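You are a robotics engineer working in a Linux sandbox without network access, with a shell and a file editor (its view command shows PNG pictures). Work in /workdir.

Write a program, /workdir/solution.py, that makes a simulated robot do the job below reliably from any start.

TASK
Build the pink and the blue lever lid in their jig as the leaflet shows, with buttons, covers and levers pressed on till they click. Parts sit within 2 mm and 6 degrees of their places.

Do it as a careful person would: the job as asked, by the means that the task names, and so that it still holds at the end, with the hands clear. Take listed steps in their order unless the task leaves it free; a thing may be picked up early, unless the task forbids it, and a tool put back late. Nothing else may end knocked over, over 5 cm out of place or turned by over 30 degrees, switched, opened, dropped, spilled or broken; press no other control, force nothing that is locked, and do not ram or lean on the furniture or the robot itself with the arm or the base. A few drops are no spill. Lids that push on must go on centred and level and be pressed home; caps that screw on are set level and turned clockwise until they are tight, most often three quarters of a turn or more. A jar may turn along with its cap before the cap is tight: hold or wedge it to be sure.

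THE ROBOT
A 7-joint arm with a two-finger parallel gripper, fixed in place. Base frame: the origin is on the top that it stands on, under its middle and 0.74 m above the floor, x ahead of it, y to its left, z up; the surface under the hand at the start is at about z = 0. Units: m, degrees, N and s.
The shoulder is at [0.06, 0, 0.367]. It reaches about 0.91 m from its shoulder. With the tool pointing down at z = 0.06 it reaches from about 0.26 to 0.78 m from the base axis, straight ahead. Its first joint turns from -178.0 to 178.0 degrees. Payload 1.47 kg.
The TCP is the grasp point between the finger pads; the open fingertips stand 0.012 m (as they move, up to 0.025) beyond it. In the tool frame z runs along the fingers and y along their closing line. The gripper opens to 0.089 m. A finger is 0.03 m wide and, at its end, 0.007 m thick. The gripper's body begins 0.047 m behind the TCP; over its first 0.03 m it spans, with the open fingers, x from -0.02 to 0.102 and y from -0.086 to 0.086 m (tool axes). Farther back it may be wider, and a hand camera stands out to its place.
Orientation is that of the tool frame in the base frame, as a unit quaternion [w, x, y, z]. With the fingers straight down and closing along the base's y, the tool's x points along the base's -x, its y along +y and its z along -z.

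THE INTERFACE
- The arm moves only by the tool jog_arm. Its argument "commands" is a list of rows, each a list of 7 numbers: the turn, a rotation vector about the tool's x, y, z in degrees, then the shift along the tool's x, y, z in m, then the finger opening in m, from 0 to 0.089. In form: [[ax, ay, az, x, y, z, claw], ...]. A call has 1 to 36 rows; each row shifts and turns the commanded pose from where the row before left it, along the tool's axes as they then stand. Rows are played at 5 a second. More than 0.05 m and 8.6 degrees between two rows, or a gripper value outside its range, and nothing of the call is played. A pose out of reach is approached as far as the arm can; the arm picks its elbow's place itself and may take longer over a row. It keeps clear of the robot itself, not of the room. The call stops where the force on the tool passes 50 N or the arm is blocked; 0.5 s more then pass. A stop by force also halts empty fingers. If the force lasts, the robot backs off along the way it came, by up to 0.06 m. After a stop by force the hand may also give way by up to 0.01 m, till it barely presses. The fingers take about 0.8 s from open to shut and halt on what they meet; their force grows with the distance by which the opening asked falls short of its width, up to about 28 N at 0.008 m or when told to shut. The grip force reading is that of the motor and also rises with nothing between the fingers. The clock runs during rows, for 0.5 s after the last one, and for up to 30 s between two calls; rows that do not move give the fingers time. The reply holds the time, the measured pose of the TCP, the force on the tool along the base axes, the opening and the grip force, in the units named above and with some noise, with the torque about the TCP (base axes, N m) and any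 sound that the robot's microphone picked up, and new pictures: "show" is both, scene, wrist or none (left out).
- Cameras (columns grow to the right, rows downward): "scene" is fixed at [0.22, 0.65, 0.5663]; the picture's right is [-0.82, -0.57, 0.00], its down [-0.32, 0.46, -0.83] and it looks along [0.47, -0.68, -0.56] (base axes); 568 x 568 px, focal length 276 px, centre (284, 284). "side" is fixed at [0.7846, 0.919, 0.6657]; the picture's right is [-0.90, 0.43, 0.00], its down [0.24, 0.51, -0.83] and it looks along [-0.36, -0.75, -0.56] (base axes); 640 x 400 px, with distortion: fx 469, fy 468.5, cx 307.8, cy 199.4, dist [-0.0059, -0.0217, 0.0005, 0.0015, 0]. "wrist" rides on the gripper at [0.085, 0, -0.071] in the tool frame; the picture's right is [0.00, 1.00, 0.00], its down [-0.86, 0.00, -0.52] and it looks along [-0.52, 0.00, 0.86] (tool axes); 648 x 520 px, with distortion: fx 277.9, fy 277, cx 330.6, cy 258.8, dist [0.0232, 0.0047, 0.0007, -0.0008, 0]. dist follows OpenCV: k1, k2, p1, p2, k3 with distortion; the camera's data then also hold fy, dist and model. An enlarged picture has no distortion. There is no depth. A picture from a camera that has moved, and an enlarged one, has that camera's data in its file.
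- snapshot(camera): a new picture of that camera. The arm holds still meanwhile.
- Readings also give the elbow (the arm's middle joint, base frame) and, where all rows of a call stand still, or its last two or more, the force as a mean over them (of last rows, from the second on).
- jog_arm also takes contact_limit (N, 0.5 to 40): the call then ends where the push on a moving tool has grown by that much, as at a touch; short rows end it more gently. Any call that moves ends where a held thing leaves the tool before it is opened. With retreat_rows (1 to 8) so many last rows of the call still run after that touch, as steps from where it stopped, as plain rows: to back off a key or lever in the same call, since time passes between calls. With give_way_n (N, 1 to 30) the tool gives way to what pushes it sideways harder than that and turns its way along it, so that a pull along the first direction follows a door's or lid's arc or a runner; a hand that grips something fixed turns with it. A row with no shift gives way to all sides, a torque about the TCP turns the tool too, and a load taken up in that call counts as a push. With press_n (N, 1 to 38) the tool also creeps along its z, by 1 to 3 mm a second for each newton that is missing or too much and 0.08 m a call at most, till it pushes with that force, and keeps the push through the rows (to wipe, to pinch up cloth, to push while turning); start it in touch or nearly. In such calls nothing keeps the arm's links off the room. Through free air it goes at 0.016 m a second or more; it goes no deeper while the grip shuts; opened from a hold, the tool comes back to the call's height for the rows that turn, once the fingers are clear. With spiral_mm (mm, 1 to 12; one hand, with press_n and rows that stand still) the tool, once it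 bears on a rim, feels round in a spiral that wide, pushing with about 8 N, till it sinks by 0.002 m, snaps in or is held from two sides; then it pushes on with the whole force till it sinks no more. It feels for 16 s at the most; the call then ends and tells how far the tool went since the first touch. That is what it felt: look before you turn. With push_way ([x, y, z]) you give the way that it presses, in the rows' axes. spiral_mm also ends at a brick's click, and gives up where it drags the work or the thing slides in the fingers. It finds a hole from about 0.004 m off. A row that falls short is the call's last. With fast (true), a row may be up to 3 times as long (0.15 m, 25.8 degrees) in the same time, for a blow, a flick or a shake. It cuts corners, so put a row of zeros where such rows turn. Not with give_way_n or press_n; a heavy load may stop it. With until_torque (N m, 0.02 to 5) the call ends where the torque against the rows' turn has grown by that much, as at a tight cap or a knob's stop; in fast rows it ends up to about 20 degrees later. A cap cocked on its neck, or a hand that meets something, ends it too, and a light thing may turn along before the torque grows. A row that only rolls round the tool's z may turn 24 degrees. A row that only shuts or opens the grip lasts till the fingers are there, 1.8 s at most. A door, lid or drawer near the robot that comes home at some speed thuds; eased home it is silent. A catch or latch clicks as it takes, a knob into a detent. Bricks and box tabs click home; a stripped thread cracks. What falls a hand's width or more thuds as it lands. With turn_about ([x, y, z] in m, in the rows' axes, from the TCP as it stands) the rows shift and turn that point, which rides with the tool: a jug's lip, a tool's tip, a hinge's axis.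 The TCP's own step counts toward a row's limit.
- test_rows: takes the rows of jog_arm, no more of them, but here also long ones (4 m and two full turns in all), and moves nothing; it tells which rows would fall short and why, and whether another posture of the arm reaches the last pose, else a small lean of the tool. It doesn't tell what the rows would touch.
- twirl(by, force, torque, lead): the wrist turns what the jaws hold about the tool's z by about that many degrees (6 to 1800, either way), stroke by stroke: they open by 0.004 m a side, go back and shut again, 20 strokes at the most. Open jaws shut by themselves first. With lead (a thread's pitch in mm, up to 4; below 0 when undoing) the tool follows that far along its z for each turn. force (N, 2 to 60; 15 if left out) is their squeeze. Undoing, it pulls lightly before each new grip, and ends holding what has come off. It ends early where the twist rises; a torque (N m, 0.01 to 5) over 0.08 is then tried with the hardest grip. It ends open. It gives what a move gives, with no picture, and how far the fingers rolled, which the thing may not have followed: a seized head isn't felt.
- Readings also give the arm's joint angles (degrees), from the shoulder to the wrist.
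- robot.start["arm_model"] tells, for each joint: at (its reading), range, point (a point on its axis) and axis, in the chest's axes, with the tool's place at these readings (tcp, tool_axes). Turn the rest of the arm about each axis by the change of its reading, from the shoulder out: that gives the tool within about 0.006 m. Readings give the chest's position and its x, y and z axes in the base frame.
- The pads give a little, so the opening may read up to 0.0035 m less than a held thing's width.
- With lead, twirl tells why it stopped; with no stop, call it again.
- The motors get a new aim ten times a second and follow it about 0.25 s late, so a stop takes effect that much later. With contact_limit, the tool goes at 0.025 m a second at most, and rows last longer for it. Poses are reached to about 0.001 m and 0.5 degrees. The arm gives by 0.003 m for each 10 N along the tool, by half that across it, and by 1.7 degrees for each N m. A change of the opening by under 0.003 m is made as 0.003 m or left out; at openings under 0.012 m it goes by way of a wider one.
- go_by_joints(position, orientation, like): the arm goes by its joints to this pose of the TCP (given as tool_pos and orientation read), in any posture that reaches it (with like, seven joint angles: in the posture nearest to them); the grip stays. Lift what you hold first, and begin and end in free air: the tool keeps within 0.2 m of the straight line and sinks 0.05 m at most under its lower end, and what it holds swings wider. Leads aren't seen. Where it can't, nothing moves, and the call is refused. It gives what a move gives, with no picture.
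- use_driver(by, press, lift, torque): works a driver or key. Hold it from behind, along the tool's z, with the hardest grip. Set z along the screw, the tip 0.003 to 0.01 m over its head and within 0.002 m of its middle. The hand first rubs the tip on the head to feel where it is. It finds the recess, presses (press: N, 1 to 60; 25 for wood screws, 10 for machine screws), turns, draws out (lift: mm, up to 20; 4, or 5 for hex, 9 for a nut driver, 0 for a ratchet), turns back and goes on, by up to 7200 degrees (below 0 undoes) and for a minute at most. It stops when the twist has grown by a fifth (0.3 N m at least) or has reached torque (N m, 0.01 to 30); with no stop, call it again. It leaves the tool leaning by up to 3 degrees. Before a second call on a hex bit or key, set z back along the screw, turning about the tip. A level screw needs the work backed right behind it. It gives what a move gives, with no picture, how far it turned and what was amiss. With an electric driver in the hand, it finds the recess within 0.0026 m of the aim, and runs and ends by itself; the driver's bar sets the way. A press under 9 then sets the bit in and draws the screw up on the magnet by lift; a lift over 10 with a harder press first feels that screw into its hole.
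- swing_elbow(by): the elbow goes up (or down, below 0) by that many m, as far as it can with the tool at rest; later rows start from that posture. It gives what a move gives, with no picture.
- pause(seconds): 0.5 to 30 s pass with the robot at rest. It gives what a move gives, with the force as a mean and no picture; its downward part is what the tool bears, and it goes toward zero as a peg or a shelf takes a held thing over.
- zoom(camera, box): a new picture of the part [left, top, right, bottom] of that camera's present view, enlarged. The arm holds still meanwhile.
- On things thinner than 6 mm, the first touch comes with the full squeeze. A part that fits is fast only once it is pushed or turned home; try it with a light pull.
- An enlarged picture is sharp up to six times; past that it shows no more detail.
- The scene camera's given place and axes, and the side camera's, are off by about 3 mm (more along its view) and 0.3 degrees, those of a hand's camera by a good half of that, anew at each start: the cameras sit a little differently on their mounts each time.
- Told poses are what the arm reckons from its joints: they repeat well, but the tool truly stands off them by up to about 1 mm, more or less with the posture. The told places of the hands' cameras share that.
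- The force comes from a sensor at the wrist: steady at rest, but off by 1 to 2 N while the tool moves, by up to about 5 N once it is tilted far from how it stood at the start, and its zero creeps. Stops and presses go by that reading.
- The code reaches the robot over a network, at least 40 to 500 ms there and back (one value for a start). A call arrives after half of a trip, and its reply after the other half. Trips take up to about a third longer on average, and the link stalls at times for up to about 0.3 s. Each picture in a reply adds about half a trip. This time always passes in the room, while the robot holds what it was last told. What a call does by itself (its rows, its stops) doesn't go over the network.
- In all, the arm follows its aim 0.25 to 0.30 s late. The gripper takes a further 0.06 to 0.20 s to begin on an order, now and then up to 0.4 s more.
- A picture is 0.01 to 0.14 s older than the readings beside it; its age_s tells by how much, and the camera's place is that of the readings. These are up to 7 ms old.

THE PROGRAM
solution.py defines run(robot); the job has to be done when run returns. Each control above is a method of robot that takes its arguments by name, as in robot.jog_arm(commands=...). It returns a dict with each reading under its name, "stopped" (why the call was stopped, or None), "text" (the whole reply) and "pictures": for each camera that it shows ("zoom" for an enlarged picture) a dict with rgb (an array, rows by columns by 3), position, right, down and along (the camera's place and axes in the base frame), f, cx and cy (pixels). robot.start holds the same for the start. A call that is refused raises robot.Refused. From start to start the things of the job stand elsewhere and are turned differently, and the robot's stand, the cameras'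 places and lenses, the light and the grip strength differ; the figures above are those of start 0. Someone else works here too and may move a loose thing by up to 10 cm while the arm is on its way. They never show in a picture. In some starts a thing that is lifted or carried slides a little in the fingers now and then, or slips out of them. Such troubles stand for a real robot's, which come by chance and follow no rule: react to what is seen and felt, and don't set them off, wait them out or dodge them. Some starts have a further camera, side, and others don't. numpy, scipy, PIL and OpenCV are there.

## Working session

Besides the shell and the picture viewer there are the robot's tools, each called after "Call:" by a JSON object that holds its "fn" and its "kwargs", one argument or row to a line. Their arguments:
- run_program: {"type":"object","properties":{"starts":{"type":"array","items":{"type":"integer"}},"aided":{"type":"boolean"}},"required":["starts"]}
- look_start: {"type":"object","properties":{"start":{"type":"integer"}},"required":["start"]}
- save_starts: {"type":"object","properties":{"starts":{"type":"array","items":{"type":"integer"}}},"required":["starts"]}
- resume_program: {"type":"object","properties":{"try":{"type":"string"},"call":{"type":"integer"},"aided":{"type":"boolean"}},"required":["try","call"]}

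Start 0 reads:
time: 0.0
tool_pos: [0.4427, -0.1294, 0.3453]
orientation: [0.0, 0.0, 1.0, 0.0]
wrist_force: [0.0, 0.0, 0.0]
ft_torque: [0.0, 0.0, 0.0]
finger_gap: 0.0888
gripper_force: 0.1
joint angles: [-48.7, -15.0, 27.6, 127.7, 7.6, 65.9, 155.0]
elbow: [0.0579, 0.039, 0.6619]
chest position: [0.0001, -0.0001, 0.3669]
chest axes: [[1.0, -0.0002, 0.0], [0.0002, 1.0, 0.0], [0.0, 0.0, 1.0]]
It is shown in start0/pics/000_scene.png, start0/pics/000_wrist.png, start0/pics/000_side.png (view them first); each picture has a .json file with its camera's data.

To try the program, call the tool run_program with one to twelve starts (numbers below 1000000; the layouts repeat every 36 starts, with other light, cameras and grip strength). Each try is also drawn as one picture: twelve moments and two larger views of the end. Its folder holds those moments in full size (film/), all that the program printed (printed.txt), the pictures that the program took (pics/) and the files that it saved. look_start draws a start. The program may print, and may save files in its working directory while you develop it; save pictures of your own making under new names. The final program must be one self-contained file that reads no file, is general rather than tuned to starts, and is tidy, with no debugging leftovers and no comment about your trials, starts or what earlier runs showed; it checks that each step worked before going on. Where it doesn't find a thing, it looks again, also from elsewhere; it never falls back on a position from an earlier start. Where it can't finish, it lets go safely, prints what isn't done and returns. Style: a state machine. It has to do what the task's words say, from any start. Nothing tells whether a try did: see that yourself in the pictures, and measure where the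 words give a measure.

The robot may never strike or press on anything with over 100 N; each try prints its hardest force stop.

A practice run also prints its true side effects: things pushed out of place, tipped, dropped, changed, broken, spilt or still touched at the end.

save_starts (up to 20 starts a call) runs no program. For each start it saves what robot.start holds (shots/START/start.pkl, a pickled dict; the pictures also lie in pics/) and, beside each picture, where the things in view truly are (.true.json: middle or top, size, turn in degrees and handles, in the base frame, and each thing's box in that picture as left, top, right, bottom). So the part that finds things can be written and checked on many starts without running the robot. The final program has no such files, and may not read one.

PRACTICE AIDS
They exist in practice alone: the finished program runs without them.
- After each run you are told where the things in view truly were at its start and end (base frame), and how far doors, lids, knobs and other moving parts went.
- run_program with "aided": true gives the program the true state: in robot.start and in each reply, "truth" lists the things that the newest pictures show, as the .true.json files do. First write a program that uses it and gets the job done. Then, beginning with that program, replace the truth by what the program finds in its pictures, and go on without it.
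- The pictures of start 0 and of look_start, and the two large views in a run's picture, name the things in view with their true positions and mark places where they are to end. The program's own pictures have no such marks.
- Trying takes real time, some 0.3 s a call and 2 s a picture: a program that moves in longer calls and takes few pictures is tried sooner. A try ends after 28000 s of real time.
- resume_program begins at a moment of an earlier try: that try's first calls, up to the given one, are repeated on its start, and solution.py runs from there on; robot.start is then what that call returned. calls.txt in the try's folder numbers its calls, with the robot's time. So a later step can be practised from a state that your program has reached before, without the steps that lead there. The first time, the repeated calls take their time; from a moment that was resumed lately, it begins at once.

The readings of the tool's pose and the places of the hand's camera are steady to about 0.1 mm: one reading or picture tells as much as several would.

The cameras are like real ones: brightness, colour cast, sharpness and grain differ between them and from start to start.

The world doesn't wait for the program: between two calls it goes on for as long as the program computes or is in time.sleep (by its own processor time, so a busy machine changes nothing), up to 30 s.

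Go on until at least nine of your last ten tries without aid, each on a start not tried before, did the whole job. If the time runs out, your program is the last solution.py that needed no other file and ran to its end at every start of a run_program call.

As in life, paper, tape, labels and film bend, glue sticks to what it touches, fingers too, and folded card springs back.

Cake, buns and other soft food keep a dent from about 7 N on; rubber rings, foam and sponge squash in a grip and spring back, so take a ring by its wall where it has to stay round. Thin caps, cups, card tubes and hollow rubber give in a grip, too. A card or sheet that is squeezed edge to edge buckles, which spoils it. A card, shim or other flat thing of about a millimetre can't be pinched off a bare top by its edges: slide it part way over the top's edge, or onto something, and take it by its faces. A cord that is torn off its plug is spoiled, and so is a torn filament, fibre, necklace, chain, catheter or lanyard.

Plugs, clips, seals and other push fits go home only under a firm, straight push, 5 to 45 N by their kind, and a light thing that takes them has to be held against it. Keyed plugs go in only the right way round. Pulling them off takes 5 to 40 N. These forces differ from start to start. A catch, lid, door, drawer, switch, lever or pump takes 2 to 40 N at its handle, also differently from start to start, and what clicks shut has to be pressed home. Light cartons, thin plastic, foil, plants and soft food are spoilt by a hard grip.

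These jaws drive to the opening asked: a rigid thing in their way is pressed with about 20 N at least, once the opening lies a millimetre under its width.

```bash
cd /workdir; ls -laR . | head -50; cat start0/pics/*.json; nproc; free -g; python3 -V
```

```text
.:
total 16
drwxr-xr-x  4 agent agent 4096 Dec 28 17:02 .
drwxr-xr-x 22 root  root  4096 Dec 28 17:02 ..
drwxr-xr-x  2 agent agent 4096 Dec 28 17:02 pics
drwxr-xr-x  3 agent agent 4096 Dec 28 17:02 start0

./pics:
total 8
drwxr-xr-x 2 agent agent 4096 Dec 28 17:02 .
drwxr-xr-x 4 agent agent 4096 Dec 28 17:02 ..

./start0:
total 12
drwxr-xr-x 3 agent agent 4096 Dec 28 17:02 .
drwxr-xr-x 4 agent agent 4096 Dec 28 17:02 ..
drwxr-xr-x 2 agent agent 4096 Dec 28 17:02 pics

./start0/pics:
total 1192
drwxr-xr-x 2 agent agent   4096 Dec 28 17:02 .
drwxr-xr-x 3 agent agent   4096 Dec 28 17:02 ..
-rw-r--r-- 1 agent agent    195 Jan  1  1970 000_scene.json
-rw-r--r-- 1 agent agent 399395 Jan  1  1970 000_scene.png
-rw-r--r-- 1 agent agent    275 Jan  1  1970 000_side.json
-rw-r--r-- 1 agent agent 363354 Jan  1  1970 000_side.png
-rw-r--r-- 1 agent agent    275 Jan  1  1970 000_wrist.json
-rw-r--r-- 1 agent agent 433412 Jan  1  1970 000_wrist.png
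{"position": [0.22, 0.65, 0.5663], "right": [-0.8212, -0.5706, 0.0], "down": [-0.3215, 0.4627, -0.8261], "along": [0.4714, -0.6784, -0.5635], "f": 276.5, "cx": 284.0, "cy": 284.0, "age_s": 0.103}{"position": [0.7846, 0.919, 0.6657], "right": [-0.9028, 0.4301, 0.0], "down": [0.2408, 0.5055, -0.8285], "along": [-0.3563, -0.748, -0.5599], "f": 469.0, "cx": 307.8, "cy": 199.4, "fy": 468.5, "dist": [-0.0059, -0.0217, 0.0005, 0.0015, 0], "model": "radial", "age_s": 0.074}{"position": [0.3589, -0.1288, 0.4156], "right": [-0.0005, 1.0, -0.0001], "down": [0.8559, 0.0005, 0.5171], "along": [0.5171, 0.0002, -0.8559], "f": 277.9, "cx": 330.6, "cy": 258.8, "fy": 277.0, "dist": [0.0232, 0.0047, 0.0007, -0.0008, 0], "model": "radial", "age_s": 0.025}2
               total        used        free      shared  buff/cache   available
Mem:               3           0           3           0           0           3
Swap:              0           0           0
Python 3.13.15
```

View /workdir/start0/pics/000_scene.png

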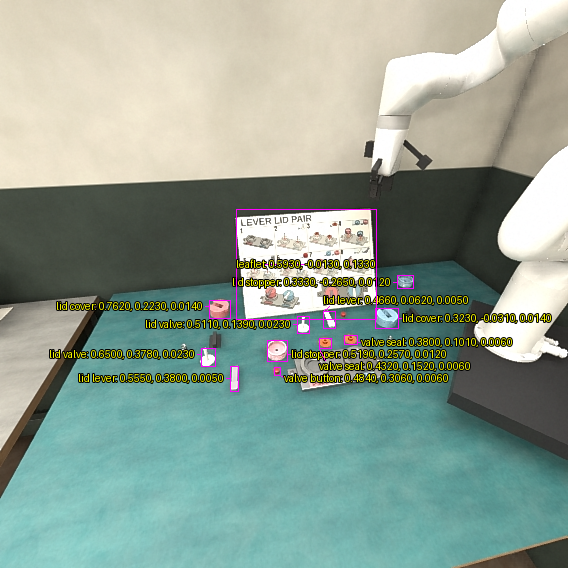

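View /workdir/start0/pics/000_wrist.png

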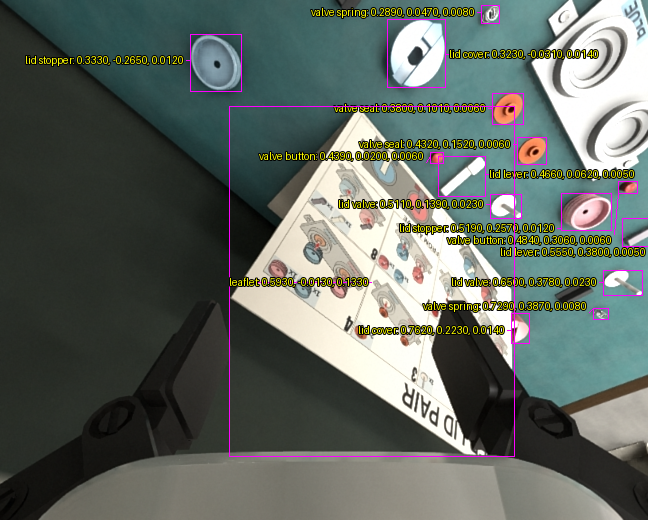

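View /workdir/start0/pics/000_side.png

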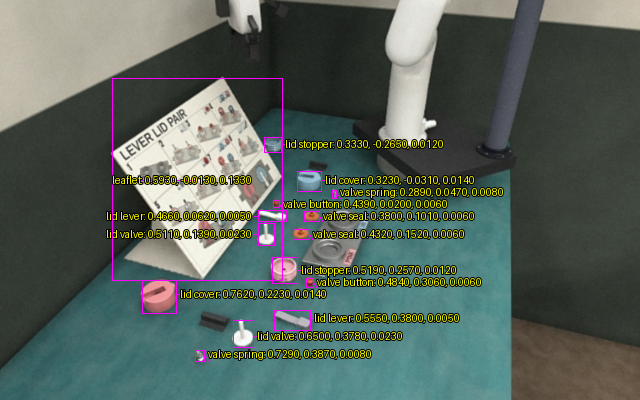

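Call:
{"fn": "save_starts", "kwargs": {
  "starts": [0,1,2,3,4,5,6,7,8,9,10,11,12,13,14,15,16,17]
}}

```text
shots/0: start.pkl, pics/000_scene.true.json, pics/000_wrist.true.json, pics/000_side.true.json
shots/1: start.pkl, pics/000_scene.true.json, pics/000_wrist.true.json, pics/000_side.true.json
shots/2: start.pkl, pics/000_scene.true.json, pics/000_wrist.true.json, pics/000_side.true.json
shots/3: start.pkl, pics/000_scene.true.json, pics/000_wrist.true.json, pics/000_side.true.json
shots/4: start.pkl, pics/000_scene.true.json, pics/000_wrist.true.json, pics/000_side.true.json
shots/5: start.pkl, pics/000_scene.true.json, pics/000_wrist.true.json, pics/000_side.true.json
shots/6: start.pkl, pics/000_scene.true.json, pics/000_wrist.true.json, pics/000_side.true.json
shots/7: start.pkl, pics/000_scene.true.json, pics/000_wrist.true.json, pics/000_side.true.json
shots/8: start.pkl, pics/000_scene.true.json, pics/000_wrist.true.json, pics/000_side.true.json
shots/9: start.pkl, pics/000_scene.true.json, pics/000_wrist.true.json, pics/000_side.true.json
shots/10: start.pkl, pics/000_scene.true.json, pics/000_wrist.true.json, pics/000_side.true.json
shots/11: start.pkl, pics/000_scene.true.json, pics/000_wrist.true.json, pics/000_side.true.json
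shots/12: start.pkl, pics/000_scene.true.json, pics/000_wrist.true.json, pics/000_side.true.json
shots/13: start.pkl, pics/000_scene.true.json, pics/000_wrist.true.json, pics/000_side.true.json
shots/14: start.pkl, pics/000_scene.true.json, pics/000_wrist.true.json, pics/000_side.true.json
shots/15: start.pkl, pics/000_scene.true.json, pics/000_wrist.true.json, pics/000_side.true.json
shots/16: start.pkl, pics/000_scene.true.json, pics/000_wrist.true.json, pics/000_side.true.json
shots/17: start.pkl, pics/000_scene.true.json, pics/000_wrist.true.json, pics/000_side.true.json
```

```bash
cd /workdir; cat > solution.py <<'E'
import numpy as np
def run(robot):
    s=robot.start
    for k,v in s.items():
        if k!='pictures': print(k, v)
    r=robot.zoom(camera='scene', box=[230,190,385,345])
    print(r['text'])
    print({k:v for k,v in r['pictures']['zoom'].items() if k!='rgb'}, r['pictures']['zoom']['rgb'].shape)
    r=robot.zoom(camera='scene', box=[230,205,310,285])
    r=robot.zoom(camera='scene', box=[300,205,380,285])
    r=robot.zoom(camera='scene', box=[235,250,315,330])
    r=robot.zoom(camera='scene', box=[300,250,380,330])
    r=robot.zoom(camera='scene', box=[280,320,380,420])
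E
```

```text
(no output)
```

Call:
{"fn": "run_program", "kwargs": {
  "starts": [0],
  "aided": true
}}

```text
start 0: the program ran to its end; ended at 1 s after 6 calls; force stops 0; side effects: none; picture: runs/002_start0/film.png
truly, at the start (base frame, m): lid valve middle [0.65, 0.378, 0.023], turned -139.0 degrees; valve seal middle [0.38, 0.101, 0.006], turned 64.0 degrees; lid stopper middle [0.519, 0.257, 0.012], turned 29.0 degrees; valve spring middle [0.729, 0.387, 0.008], turned 50.0 degrees; lid valve middle [0.511, 0.139, 0.023], turned -179.0 degrees; valve seal middle [0.432, 0.152, 0.006], turned -2.0 degrees; lid stopper middle [0.333, -0.265, 0.012], turned -71.0 degrees; valve spring middle [0.289, 0.047, 0.008], turned -4.0 degrees; valve button middle [0.484, 0.306, 0.006], turned 60.0 degrees; lid cover middle [0.762, 0.223, 0.014], turned -172.0 degrees; lid lever middle [0.555, 0.38, 0.005], turned -49.0 degrees; valve button middle [0.439, 0.02, 0.006], turned -149.0 degrees; lid cover middle [0.323, -0.031, 0.014], turned 142.0 degrees; lid lever middle [0.466, 0.062, 0.005], turned -44.0 degrees; leaflet middle [0.593, -0.013, 0.133], turned -135.0 degrees
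truly, at the end (base frame, m): lid valve middle [0.65, 0.378, 0.023], turned -139.0 degrees; valve seal middle [0.38, 0.101, 0.006], turned 64.0 degrees; lid stopper middle [0.519, 0.257, 0.012], turned 29.0 degrees; valve spring middle [0.729, 0.387, 0.008], turned 50.0 degrees; lid valve middle [0.511, 0.139, 0.023], turned -179.0 degrees; valve seal middle [0.432, 0.152, 0.006], turned -2.0 degrees; lid stopper middle [0.333, -0.265, 0.012], turned -71.0 degrees; valve spring middle [0.289, 0.047, 0.008], turned -4.0 degrees; valve button middle [0.484, 0.306, 0.006], turned 60.0 degrees; lid cover middle [0.762, 0.223, 0.014], turned -172.0 degrees; lid lever middle [0.555, 0.38, 0.005], turned -49.0 degrees; valve button middle [0.439, 0.02, 0.006], turned -149.0 degrees; lid cover middle [0.323, -0.031, 0.014], turned 142.0 degrees; lid lever middle [0.466, 0.062, 0.005], turned -44.0 degrees; leaflet middle [0.593, -0.013, 0.133], turned -135.0 degrees
6], 'yaw': -179.0, 'tilt': 0, 'foot_top_z': [0.0, 0.046]}, {'name': 'valve seal', 'centre': [0.432, 0.152, 0.006], 'size': [0.034, 0.034, 0.011], 'yaw': -2.0, 'tilt': 0, 'foot_top_z': [0.0, 0.011]}, {'name': 'lid stopper', 'centre': [0.333, -0.265, 0.012], 'size': [0.051, 0.051, 0.024], 'yaw': -71.0, 'tilt': 0, 'foot_top_z': [0.0, 0.024]}, {'name': 'valve spring', 'centre': [0.289, 0.047, 0.008], 'size': [0.013, 0.012, 0.016], 'yaw': -4.0, 'tilt': 0, 'foot_top_z': [0.0, 0.017]}, {'name': 'valve button', 'centre': [0.484, 0.306, 0.006], 'size': [0.014, 0.014, 0.011], 'yaw': 60.0, 'tilt': 0, 'foot_top_z': [0.0, 0.011]}, {'name': 'lid cover', 'centre': [0.762, 0.223, 0.014], 'size': [0.064, 0.06, 0.027], 'yaw': -172.0, 'tilt': 0, 'foot_top_z': [0.0, 0.027]}, {'name': 'lid lever', 'centre': [0.555, 0.38, 0.005], 'size':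 [0.066, 0.018, 0.014], 'yaw': -49.0, 'tilt': 5, 'foot_top_z': [-0.005, 0.015]}, {'name': 'valve button', 'centre': [0.439, 0.02, 0.006], 'size': [0.014, 0.014, 0.011], 'yaw': -149.0, 'tilt': 0, 'foot_top_z': [0.0, 0.011]}, {'name': 'lid cover', 'centre': [0.323, -0.031, 0.014], 'size': [0.064, 0.06, 0.027], 'yaw': 142.0, 'tilt': 0, 'foot_top_z': [0.0, 0.027]}, {'name': 'lid lever', 'centre': [0.466, 0.062, 0.005], 'size': [0.066, 0.018, 0.014], 'yaw': -44.0, 'tilt': 5, 'foot_top_z': [-0.005, 0.015]}, {'name': 'leaflet', 'centre': [0.593, -0.013, 0.133], 'size': [0.42, 0.193, 0.265], 'yaw': -135.0, 'tilt': 0, 'foot_top_z': [0.0, 0.265]}]
arm_model {'at': [-48.75, -15.0, 27.63, 127.69, 7.59, 65.85, 154.96], 'range': [[-175.0, 175.0], [-116.0, 118.0], [-175.0, 175.0], [-3.0, 181.0], [-175.0, 175.0], [-95.0, 178.0], [-175.0, 175.0]], 'point': [[0.06, 0.0, 0.0], [0.06, 0.0, 0.0], [0.01, 0.057, 0.2831], [0.0579, 0.0393, 0.2951], [0.3739, -0.097, 0.2251], [0.3739, -0.097, 0.2251], [0.4428, -0.1292, 0.128]], 'axis': [[0.0, 0.0, 1.0], [0.7518, 0.6594, 0.0], [-0.1706, 0.1945, 0.9659], [0.3707, 0.921, -0.12], [0.8267, -0.3861, -0.4092], [0.4234, 0.9059, 0.0006], [0.0002, 0.0006, -1.0]], 'slides': [False, False, False, False, False, False, False], 'tcp': [0.4428, -0.1291, -0.0218], 'tool_axes': [[-1.0, 0.0001, -0.0002], [0.0001, 1.0, 0.0006], [0.0002, 0.0006, -1.0]]}
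3.66 times; it has an f, cx and cy of its own
{'position': array([0.22  , 0.65  , 0.5663]), 'right': array([-0.8212, -0.5706,  0.    ]), 'down': array([-0.3215,  0.4627, -0.8261]), 'along': array([ 0.4714, -0.6784, -0.5635]), 'f': 1013.3, 'cx': 197.9, 'cy': 344.5, 'age_s': 0.07} (568, 568, 3)
```

```bash
cd /workdir; ls -R runs | head -60; cat runs/002_start0/printed.txt | head -c 5000; cat runs/002_start0/calls.txt
```

```text
runs:
002_start0

runs/002_start0:
calls.txt
film
film.png
pics
printed.txt
solution.py

runs/002_start0/film:
00_0s.png
01_0s.png
02_0s.png
03_0s.png
04_0s.png
05_0s.png
06_1s.png
07_1s.png
08_1s.png
09_1s.png
10_1s.png
11_1s.png

runs/002_start0/pics:
000_scene.json
000_scene.png
000_side.json
000_side.png
000_wrist.json
000_wrist.png
001_zoom.json
001_zoom.png
002_zoom.json
002_zoom.png
003_zoom.json
003_zoom.png
004_zoom.json
004_zoom.png
005_zoom.json
005_zoom.png
006_zoom.json
006_zoom.png
stopped None
text time: 0.0
tool_pos: [0.4427, -0.1294, 0.3453]
orientation: [0.0, 0.0, 1.0, 0.0]
wrist_force: [0.0, 0.0, 0.0]
ft_torque: [0.0, 0.0, 0.0]
finger_gap: 0.0888
gripper_force: 0.1
joint angles: [-48.7, -15.0, 27.6, 127.7, 7.6, 65.9, 155.0]
elbow: [0.0579, 0.039, 0.6619]
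chest position: [0.0001, -0.0001, 0.3669]
chest axes: [[1.0, -0.0002, 0.0], [0.0002, 1.0, 0.0], [0.0, 0.0, 1.0]]
time 0.0
tool_pos [0.4427, -0.1294, 0.3453]
orientation [0.0, 0.0, 1.0, 0.0]
wrist_force [0.0, 0.0, 0.0]
ft_torque [0.0, 0.0, 0.0]
finger_gap 0.0888
gripper_force 0.1
joint angles [-48.7, -15.0, 27.6, 127.7, 7.6, 65.9, 155.0]
elbow [0.0579, 0.039, 0.6619]
chest position [0.0001, -0.0001, 0.3669]
chest axes [[1.0, -0.0002, 0.0], [0.0002, 1.0, 0.0], [0.0, 0.0, 1.0]]
truth [{'name': 'lid valve', 'centre': [0.65, 0.378, 0.023], 'size': [0.035, 0.035, 0.046], 'yaw': -139.0, 'tilt': 0, 'foot_top_z': [0.0, 0.046]}, {'name': 'valve seal', 'centre': [0.38, 0.101, 0.006], 'size': [0.034, 0.034, 0.011], 'yaw': 64.0, 'tilt': 0, 'foot_top_z': [0.0, 0.011]}, {'name': 'lid stopper', 'centre': [0.519, 0.257, 0.012], 'size': [0.051, 0.051, 0.024], 'yaw': 29.0, 'tilt': 0, 'foot_top_z': [0.0, 0.024]}, {'name': 'valve spring', 'centre': [0.729, 0.387, 0.008], 'size': [0.013, 0.012, 0.016], 'yaw': 50.0, 'tilt': 0, 'foot_top_z': [0.0, 0.017]}, {'name': 'lid valve', 'centre': [0.511, 0.139, 0.023], 'size': [0.035, 0.035, 0.046], 'yaw': -179.0, 'tilt': 0, 'foot_top_z': [0.0, 0.046]}, {'name': 'valve seal', 'centre': [0.432, 0.152, 0.006], 'size': [0.034, 0.034, 0.011], 'yaw': -2.0, 'tilt': 0, 'foot_top_z': [0.0, 0.011]}, {'name': 'lid stopper', 'centre': [0.333, -0.265, 0.012], 'size': [0.051, 0.051, 0.024], 'yaw': -71.0, 'tilt': 0, 'foot_top_z': [0.0, 0.024]}, {'name': 'valve spring', 'centre': [0.289, 0.047, 0.008], 'size': [0.013, 0.012, 0.016], 'yaw': -4.0, 'tilt': 0, 'foot_top_z': [0.0, 0.017]}, {'name': 'valve button', 'centre': [0.484, 0.306, 0.006], 'size': [0.014, 0.014, 0.011], 'yaw': 60.0, 'tilt': 0, 'foot_top_z': [0.0, 0.011]}, {'name': 'lid cover', 'centre': [0.762, 0.223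, 0.014], 'size': [0.064, 0.06, 0.027], 'yaw': -172.0, 'tilt': 0, 'foot_top_z': [0.0, 0.027]}, {'name': 'lid lever', 'centre': [0.555, 0.38, 0.005], 'size': [0.066, 0.018, 0.014], 'yaw': -49.0, 'tilt': 5, 'foot_top_z': [-0.005, 0.015]}, {'name': 'valve button', 'centre': [0.439, 0.02, 0.006], 'size': [0.014, 0.014, 0.011], 'yaw': -149.0, 'tilt': 0, 'foot_top_z': [0.0, 0.011]}, {'name': 'lid cover', 'centre': [0.323, -0.031, 0.014], 'size': [0.064, 0.06, 0.027], 'yaw': 142.0, 'tilt': 0, 'foot_top_z': [0.0, 0.027]}, {'name': 'lid lever', 'centre': [0.466, 0.062, 0.005], 'size': [0.066, 0.018, 0.014], 'yaw': -44.0, 'tilt': 5, 'foot_top_z': [-0.005, 0.015]}, {'name': 'leaflet', 'centre': [0.593, -0.013, 0.133], 'size': [0.42, 0.193, 0.265], 'yaw': -135.0, 'tilt': 0, 'foot_top_z': [0.0, 0.265]}]
arm_model {'at': [-48.75, -15.0, 27.63, 127.69, 7.59, 65.85, 154.96], 'range': [[-175.0, 175.0], [-116.0, 118.0], [-175.0, 175.0], [-3.0, 181.0], [-175.0, 175.0], [-95.0, 178.0], [-175.0, 175.0]], 'point': [[0.06, 0.0, 0.0], [0.06, 0.0, 0.0], [0.01, 0.057, 0.2831], [0.0579, 0.0393, 0.2951], [0.3739, -0.097, 0.2251], [0.3739, -0.097, 0.2251], [0.4428, -0.1292, 0.128]], 'axis': [[0.0, 0.0, 1.0], [0.7518, 0.6594, 0.0], [-0.1706, 0.1945, 0.9659], [0.3707, 0.921, -0.12], [0.8267, -0.3861, -0.4092], [0.4234, 0.9059, 0.0006], [0.0002, 0.0006, -1.0]], 'slides': [False, False, False, False, False, False, False], 'tcp': [0.4428, -0.1291, -0.0218], 'tool_axes': [[-1.0, 0.0001, -0.0002], [0.0001, 1.0, 0.0006], [0.0002, 0.0006, -1.0]]}
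3.66 times; it has an f, cx and cy of its own
{'position': array([0.22  , 0.65  , 0.5663]), 'right': array([-0.8212, -0.5706,  0.    ]), 'down': array([-0.3215,  0.4627, -0.8261]), 'along': array([ 0.4714, -0.6784, -0.5635]), 'f': 1013.3, 'cx': 197.9, 'cy': 344.5, 'age_s': 0.07} (568, 568, 3)
1 0.1 s zoom
2 0.3 s zoom
3 0.5 s zoom
4 0.7 s zoom
5 0.9 s zoom
6 1.1 s zoom
```

View /workdir/runs/002_start0/film.png

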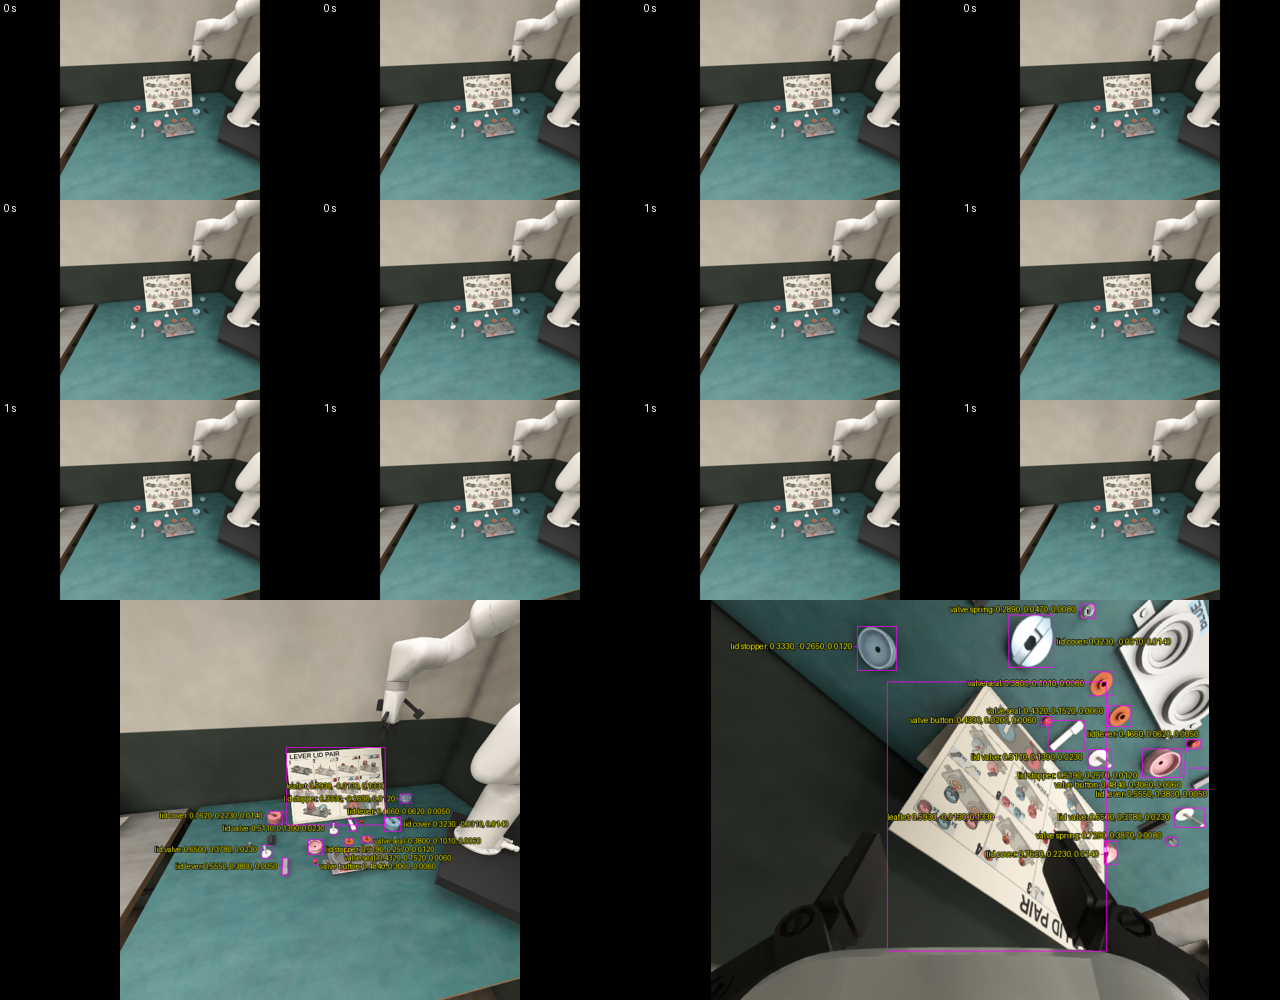

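View /workdir/runs/002_start0/pics/001_zoom.png

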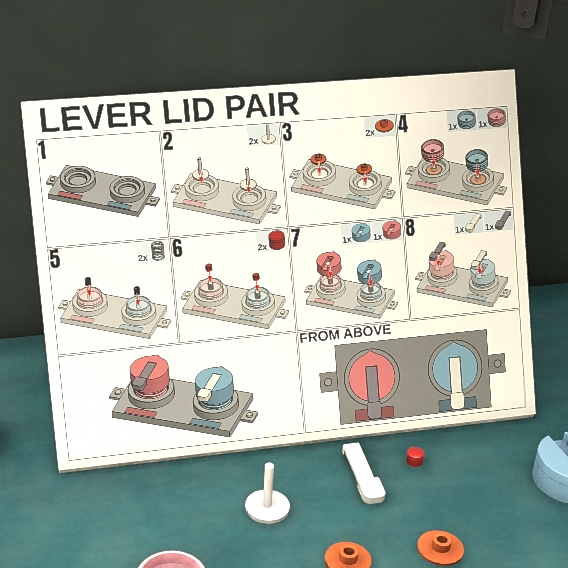

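```bash
cd /workdir; python3 -c "
from PIL import Image
ims=[Image.open(f'runs/002_start0/pics/00{i}_zoom.png') for i in (2,3,4,5)]
W=Image.new('RGB',(1136,1136))
for i,m in enumerate(ims): W.paste(m,((i%2)*568,(i//2)*568))
W.save('/tmp/a.png')"
```

```text
(no output)
```

View /tmp/a.png

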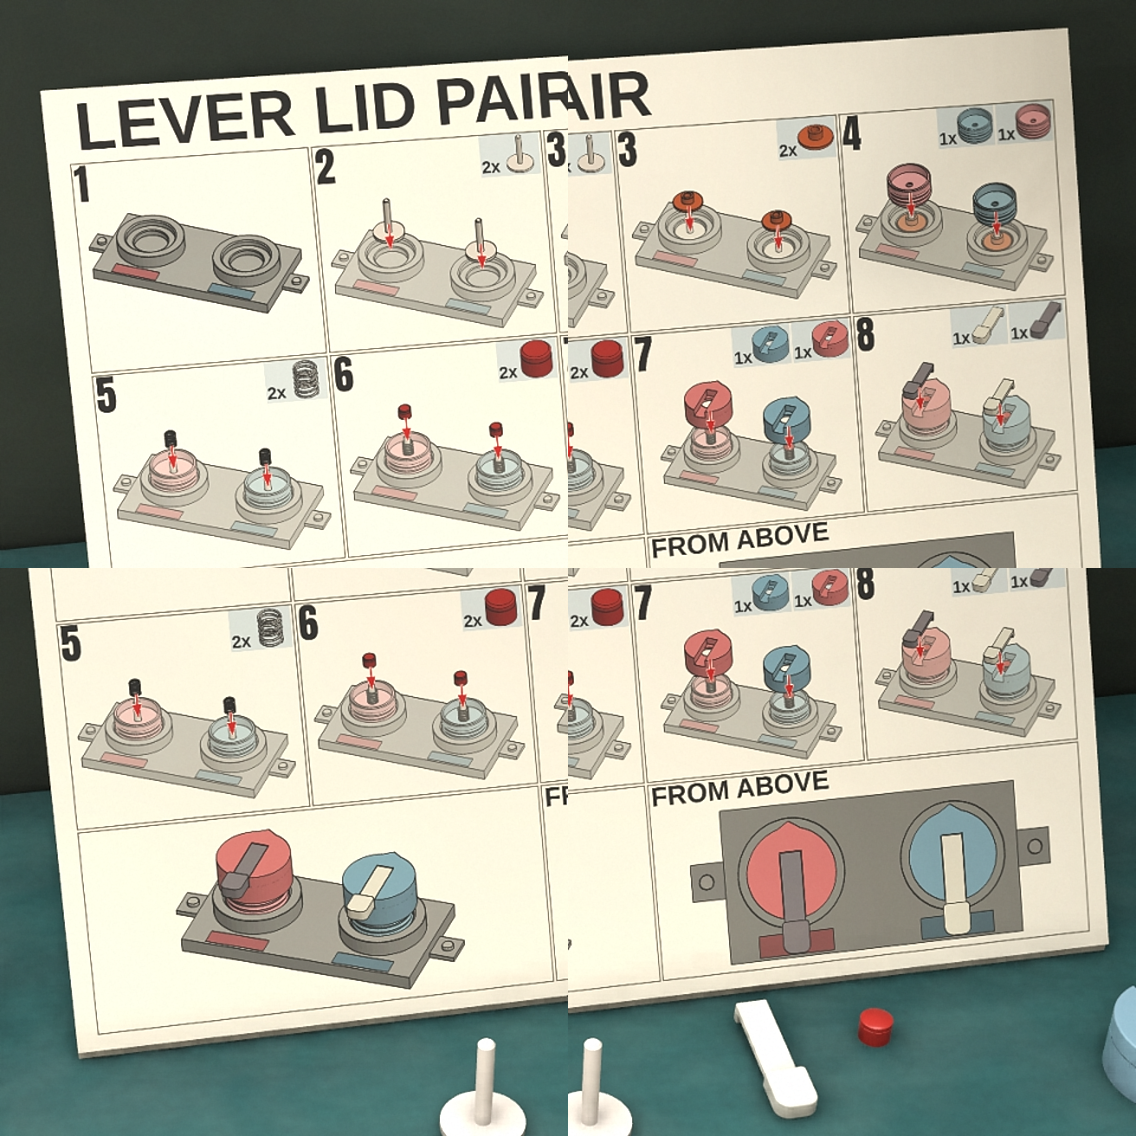

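```bash
cd /workdir; ls shots/0 shots/0/pics; cat shots/0/pics/000_scene.true.json | head -c 1500; python3 -c "
from PIL import Image
import pickle
for k in range(2):
  W=Image.new('RGB',(568*3,568*3))
  for i in range(9):
    s=pickle.load(open(f'shots/{i+9*k}/start.pkl','rb'))
    W.paste(Image.fromarray(s['pictures']['scene']['rgb']).resize((568,568)),((i%3)*568,(i//3)*568))
    print(i+9*k, s['tool_pos'], s['orientation'], {c:(p['rgb'].shape, p['position'].round(2), p['f']) for c,p in s['pictures'].items()}, s['chest position'])
  W.save(f'/tmp/s{k}.png')
"
```

```text
shots/0:
pics
start.pkl

shots/0/pics:
000_scene.json
000_scene.png
000_scene.true.json
000_side.json
000_side.png
000_side.true.json
000_wrist.json
000_wrist.png
000_wrist.true.json
{"time_s": 0.0, "things": [{"name": "lid valve", "centre": [0.65, 0.378, 0.023], "size": [0.035, 0.035, 0.046], "yaw": -139.0, "tilt": 0, "foot_top_z": [0.0, 0.046], "box": [201, 348, 215, 366]}, {"name": "valve seal", "centre": [0.38, 0.101, 0.006], "size": [0.034, 0.034, 0.011], "yaw": 64.0, "tilt": 0, "foot_top_z": [0.0, 0.011], "box": [344, 335, 357, 344]}, {"name": "lid stopper", "centre": [0.519, 0.257, 0.012], "size": [0.051, 0.051, 0.024], "yaw": 29.0, "tilt": 0, "foot_top_z": [0.0, 0.024], "box": [267, 340, 287, 361]}, {"name": "valve spring", "centre": [0.729, 0.387, 0.008], "size": [0.013, 0.012, 0.016], "yaw": 50.0, "tilt": 0, "foot_top_z": [0.0, 0.017]}, {"name": "lid valve", "centre": [0.511, 0.139, 0.023], "size": [0.035, 0.035, 0.046], "yaw": -179.0, "tilt": 0, "foot_top_z": [0.0, 0.046], "box": [297, 316, 309, 333]}, {"name": "valve seal", "centre": [0.432, 0.152, 0.006], "size": [0.034, 0.034, 0.011], "yaw": -2.0, "tilt": 0, "foot_top_z": [0.0, 0.011], "box": [319, 338, 331, 348]}, {"name": "lid stopper",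 "centre": [0.333, -0.265, 0.012], "size": [0.051, 0.051, 0.024], "yaw": -71.0, "tilt": 0, "foot_top_z": [0.0, 0.024], "box": [397, 275, 413, 288]}, {"name": "valve spring", "centre": [0.289, 0.047, 0.008], "size": [0.013, 0.012, 0.016], "yaw": -4.0, "tilt": 0, "foot_top_z": [0.0, 0.017]}, {"name": "valve button", "centre": [0.484, 0.306, 0.006], "size": [0.014, 0.014, 0.011], "yaw": 60.0, "tilt": 0, "foot_top_z": [0.0, 0.011], "box": [274, 367, 280, 375]}, 0 [0.4427, -0.1294, 0.3453] [0.0, 0.0, 1.0, 0.0] {'scene': ((568, 568, 3), array([0.22, 0.65, 0.57]), 276.5), 'wrist': ((520, 648, 3), array([ 0.36, -0.13,  0.42]), 277.9), 'side': ((400, 640, 3), array([0.78, 0.92, 0.67]), 469.0)} [0.0001, -0.0001, 0.3669]
1 [0.2323, 0.3679, 0.3424] [0.0, 0.0, 1.0, 0.0] {'scene': ((568, 568, 3), array([0.4 , 0.65, 0.57]), 190.3), 'wrist': ((520, 648, 3), array([0.15, 0.37, 0.41]), 277.9), 'side': ((400, 640, 3), array([-0.03,  1.12,  0.73]), 524.0)} [0.0001, -0.0001, 0.3669]
2 [0.4066, -0.0094, 0.3418] [0.0, 0.0, 1.0, 0.0] {'scene': ((568, 568, 3), array([0.4 , 0.65, 0.73]), 286.1), 'wrist': ((520, 648, 3), array([ 0.32, -0.01,  0.41]), 277.9), 'side': ((400, 640, 3), array([0.41, 0.78, 0.64]), 515.1)} [0.0002, 0.0001, 0.3671]
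3 [0.4624, 0.0177, 0.2757] [0.0, 0.001, 1.0, 0.001] {'scene': ((568, 568, 3), array([0.05, 0.65, 0.57]), 294.5), 'wrist': ((520, 648, 3), array([0.38, 0.02, 0.35]), 277.9), 'side': ((400, 640, 3), array([0.75, 0.86, 0.67]), 509.2)} [0.0, -0.0001, 0.367]
4 [0.4064, -0.3084, 0.3359] [0.0, 0.0, 1.0, 0.0] {'scene': ((568, 568, 3), array([0.4 , 0.5 , 0.73]), 275.9), 'wrist': ((520, 648, 3), array([ 0.32, -0.31,  0.41]), 277.9), 'side': ((400, 640, 3), array([0.94, 0.36, 0.69]), 546.4)} [0.0, -0.0001, 0.367]
5 [0.4504, -0.1452, 0.3459] [0.0, 0.0, 1.0, -0.001] {'scene': ((568, 568, 3), array([0.22, 0.5 , 0.57]), 252.1), 'wrist': ((520, 648, 3), array([ 0.37, -0.15,  0.42]), 277.9), 'side': ((400, 640, 3), array([0.6 , 0.79, 0.8 ]), 428.5)} [-0.0, -0.0001, 0.3671]
6 [0.4608, -0.0469, 0.3091] [0.0, 0.0, 1.0, 0.0] {'scene': ((568, 568, 3), array([0.22, 0.65, 0.73]), 235.7), 'wrist': ((520, 648, 3), array([ 0.38, -0.05,  0.38]), 277.9), 'side': ((400, 640, 3), array([0.78, 0.86, 0.65]), 546.4)} [-0.0, 0.0001, 0.367]
7 [0.3995, 0.2335, 0.3504] [0.0, 0.0, 1.0, 0.0] {'scene': ((568, 568, 3), array([0.22, 0.5 , 0.57]), 279.5), 'wrist': ((520, 648, 3), array([0.31, 0.23, 0.42]), 277.9), 'side': ((400, 640, 3), array([0.44, 0.91, 0.68]), 545.6)} [0.0, -0.0, 0.367]
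8 [0.3099, 0.1903, 0.2536] [0.0, -0.001, 1.0, 0.0] {'scene': ((568, 568, 3), array([0.22, 0.65, 0.57]), 224.1), 'wrist': ((520, 648, 3), array([0.23, 0.19, 0.32]), 277.9), 'side': ((400, 640, 3), array([-0.13,  0.89,  0.85]), 538.3)} [-0.0, 0.0, 0.3671]
9 [0.5296, -0.071, 0.2588] [0.001, 0.001, 1.0, 0.0] {'scene': ((568, 568, 3), array([0.05, 0.5 , 0.73]), 234.6), 'wrist': ((520, 648, 3), array([ 0.44, -0.07,  0.33]), 277.9), 'side': ((400, 640, 3), array([0.5 , 0.8 , 0.75]), 532.0)} [-0.0, 0.0001, 0.3669]
10 [0.4379, 0.3055, 0.3053] [0.0, 0.0, 1.0, 0.0] {'scene': ((568, 568, 3), array([0.05, 0.65, 0.73]), 246.1), 'wrist': ((520, 648, 3), array([0.35, 0.31, 0.38]), 277.9), 'side': ((400, 640, 3), array([0.32, 1.03, 0.62]), 546.4)} [0.0002, 0.0002, 0.3669]
11 [0.5147, -0.1428, 0.2637] [0.0, 0.0, 1.0, 0.0] {'scene': ((568, 568, 3), array([0.05, 0.65, 0.73]), 293.5), 'wrist': ((520, 648, 3), array([ 0.43, -0.14,  0.33]), 277.9), 'side': ((400, 640, 3), array([0.46, 0.82, 0.71]), 417.0)} [-0.0001, 0.0, 0.3671]
12 [0.2038, 0.3627, 0.3509] [0.0, 0.0, 1.0, 0.0] {'scene': ((568, 568, 3), array([0.4 , 0.65, 0.57]), 231.4), 'wrist': ((520, 648, 3), array([0.12, 0.36, 0.42]), 277.9), 'side': ((400, 640, 3), array([0.7 , 0.92, 0.81]), 495.8)} [-0.0003, -0.0002, 0.367]
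13 [0.3743, 0.362, 0.3013] [0.0, 0.0, 1.0, 0.0] {'scene': ((568, 568, 3), array([0.22, 0.65, 0.57]), 229.9), 'wrist': ((520, 648, 3), array([0.29, 0.36, 0.37]), 277.9), 'side': ((400, 640, 3), array([0.32, 1.28, 1.03]), 546.4)} [0.0001, 0.0, 0.367]
14 [0.4573, 0.0719, 0.291] [0.0, 0.0, 1.0, 0.0] {'scene': ((568, 568, 3), array([0.05, 0.65, 0.57]), 240.8), 'wrist': ((520, 648, 3), array([0.37, 0.07, 0.36]), 277.9), 'side': ((400, 640, 3), array([-0.07,  0.7 ,  0.92]), 476.9)} [0.0001, 0.0, 0.3669]
15 [0.4351, 0.2047, 0.3478] [0.0, 0.0, 1.0, 0.0] {'scene': ((568, 568, 3), array([0.22, 0.65, 0.73]), 227.9), 'wrist': ((520, 648, 3), array([0.35, 0.2 , 0.42]), 277.9), 'side': ((400, 640, 3), array([0.34, 0.87, 0.74]), 546.4)} [0.0, -0.0001, 0.3671]
16 [0.2205, 0.384, 0.2812] [0.001, -0.001, 1.0, 0.0] {'scene': ((568, 568, 3), array([0.4 , 0.65, 0.57]), 294.0), 'wrist': ((520, 648, 3), array([0.14, 0.38, 0.35]), 277.9), 'side': ((400, 640, 3), array([0.44, 1.01, 0.75]), 546.4)} [0.0, -0.0, 0.3669]
17 [0.2952, 0.2735, 0.3325] [0.0, 0.001, 1.0, 0.001] {'scene': ((568, 568, 3), array([ 0.22, -0.5 ,  0.73]), 228.5), 'wrist': ((520, 648, 3), array([0.21, 0.27, 0.4 ]), 277.9), 'side': ((400, 640, 3), array([0.54, 0.56, 0.93]), 478.8)} [0.0, -0.0001, 0.3671]
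```

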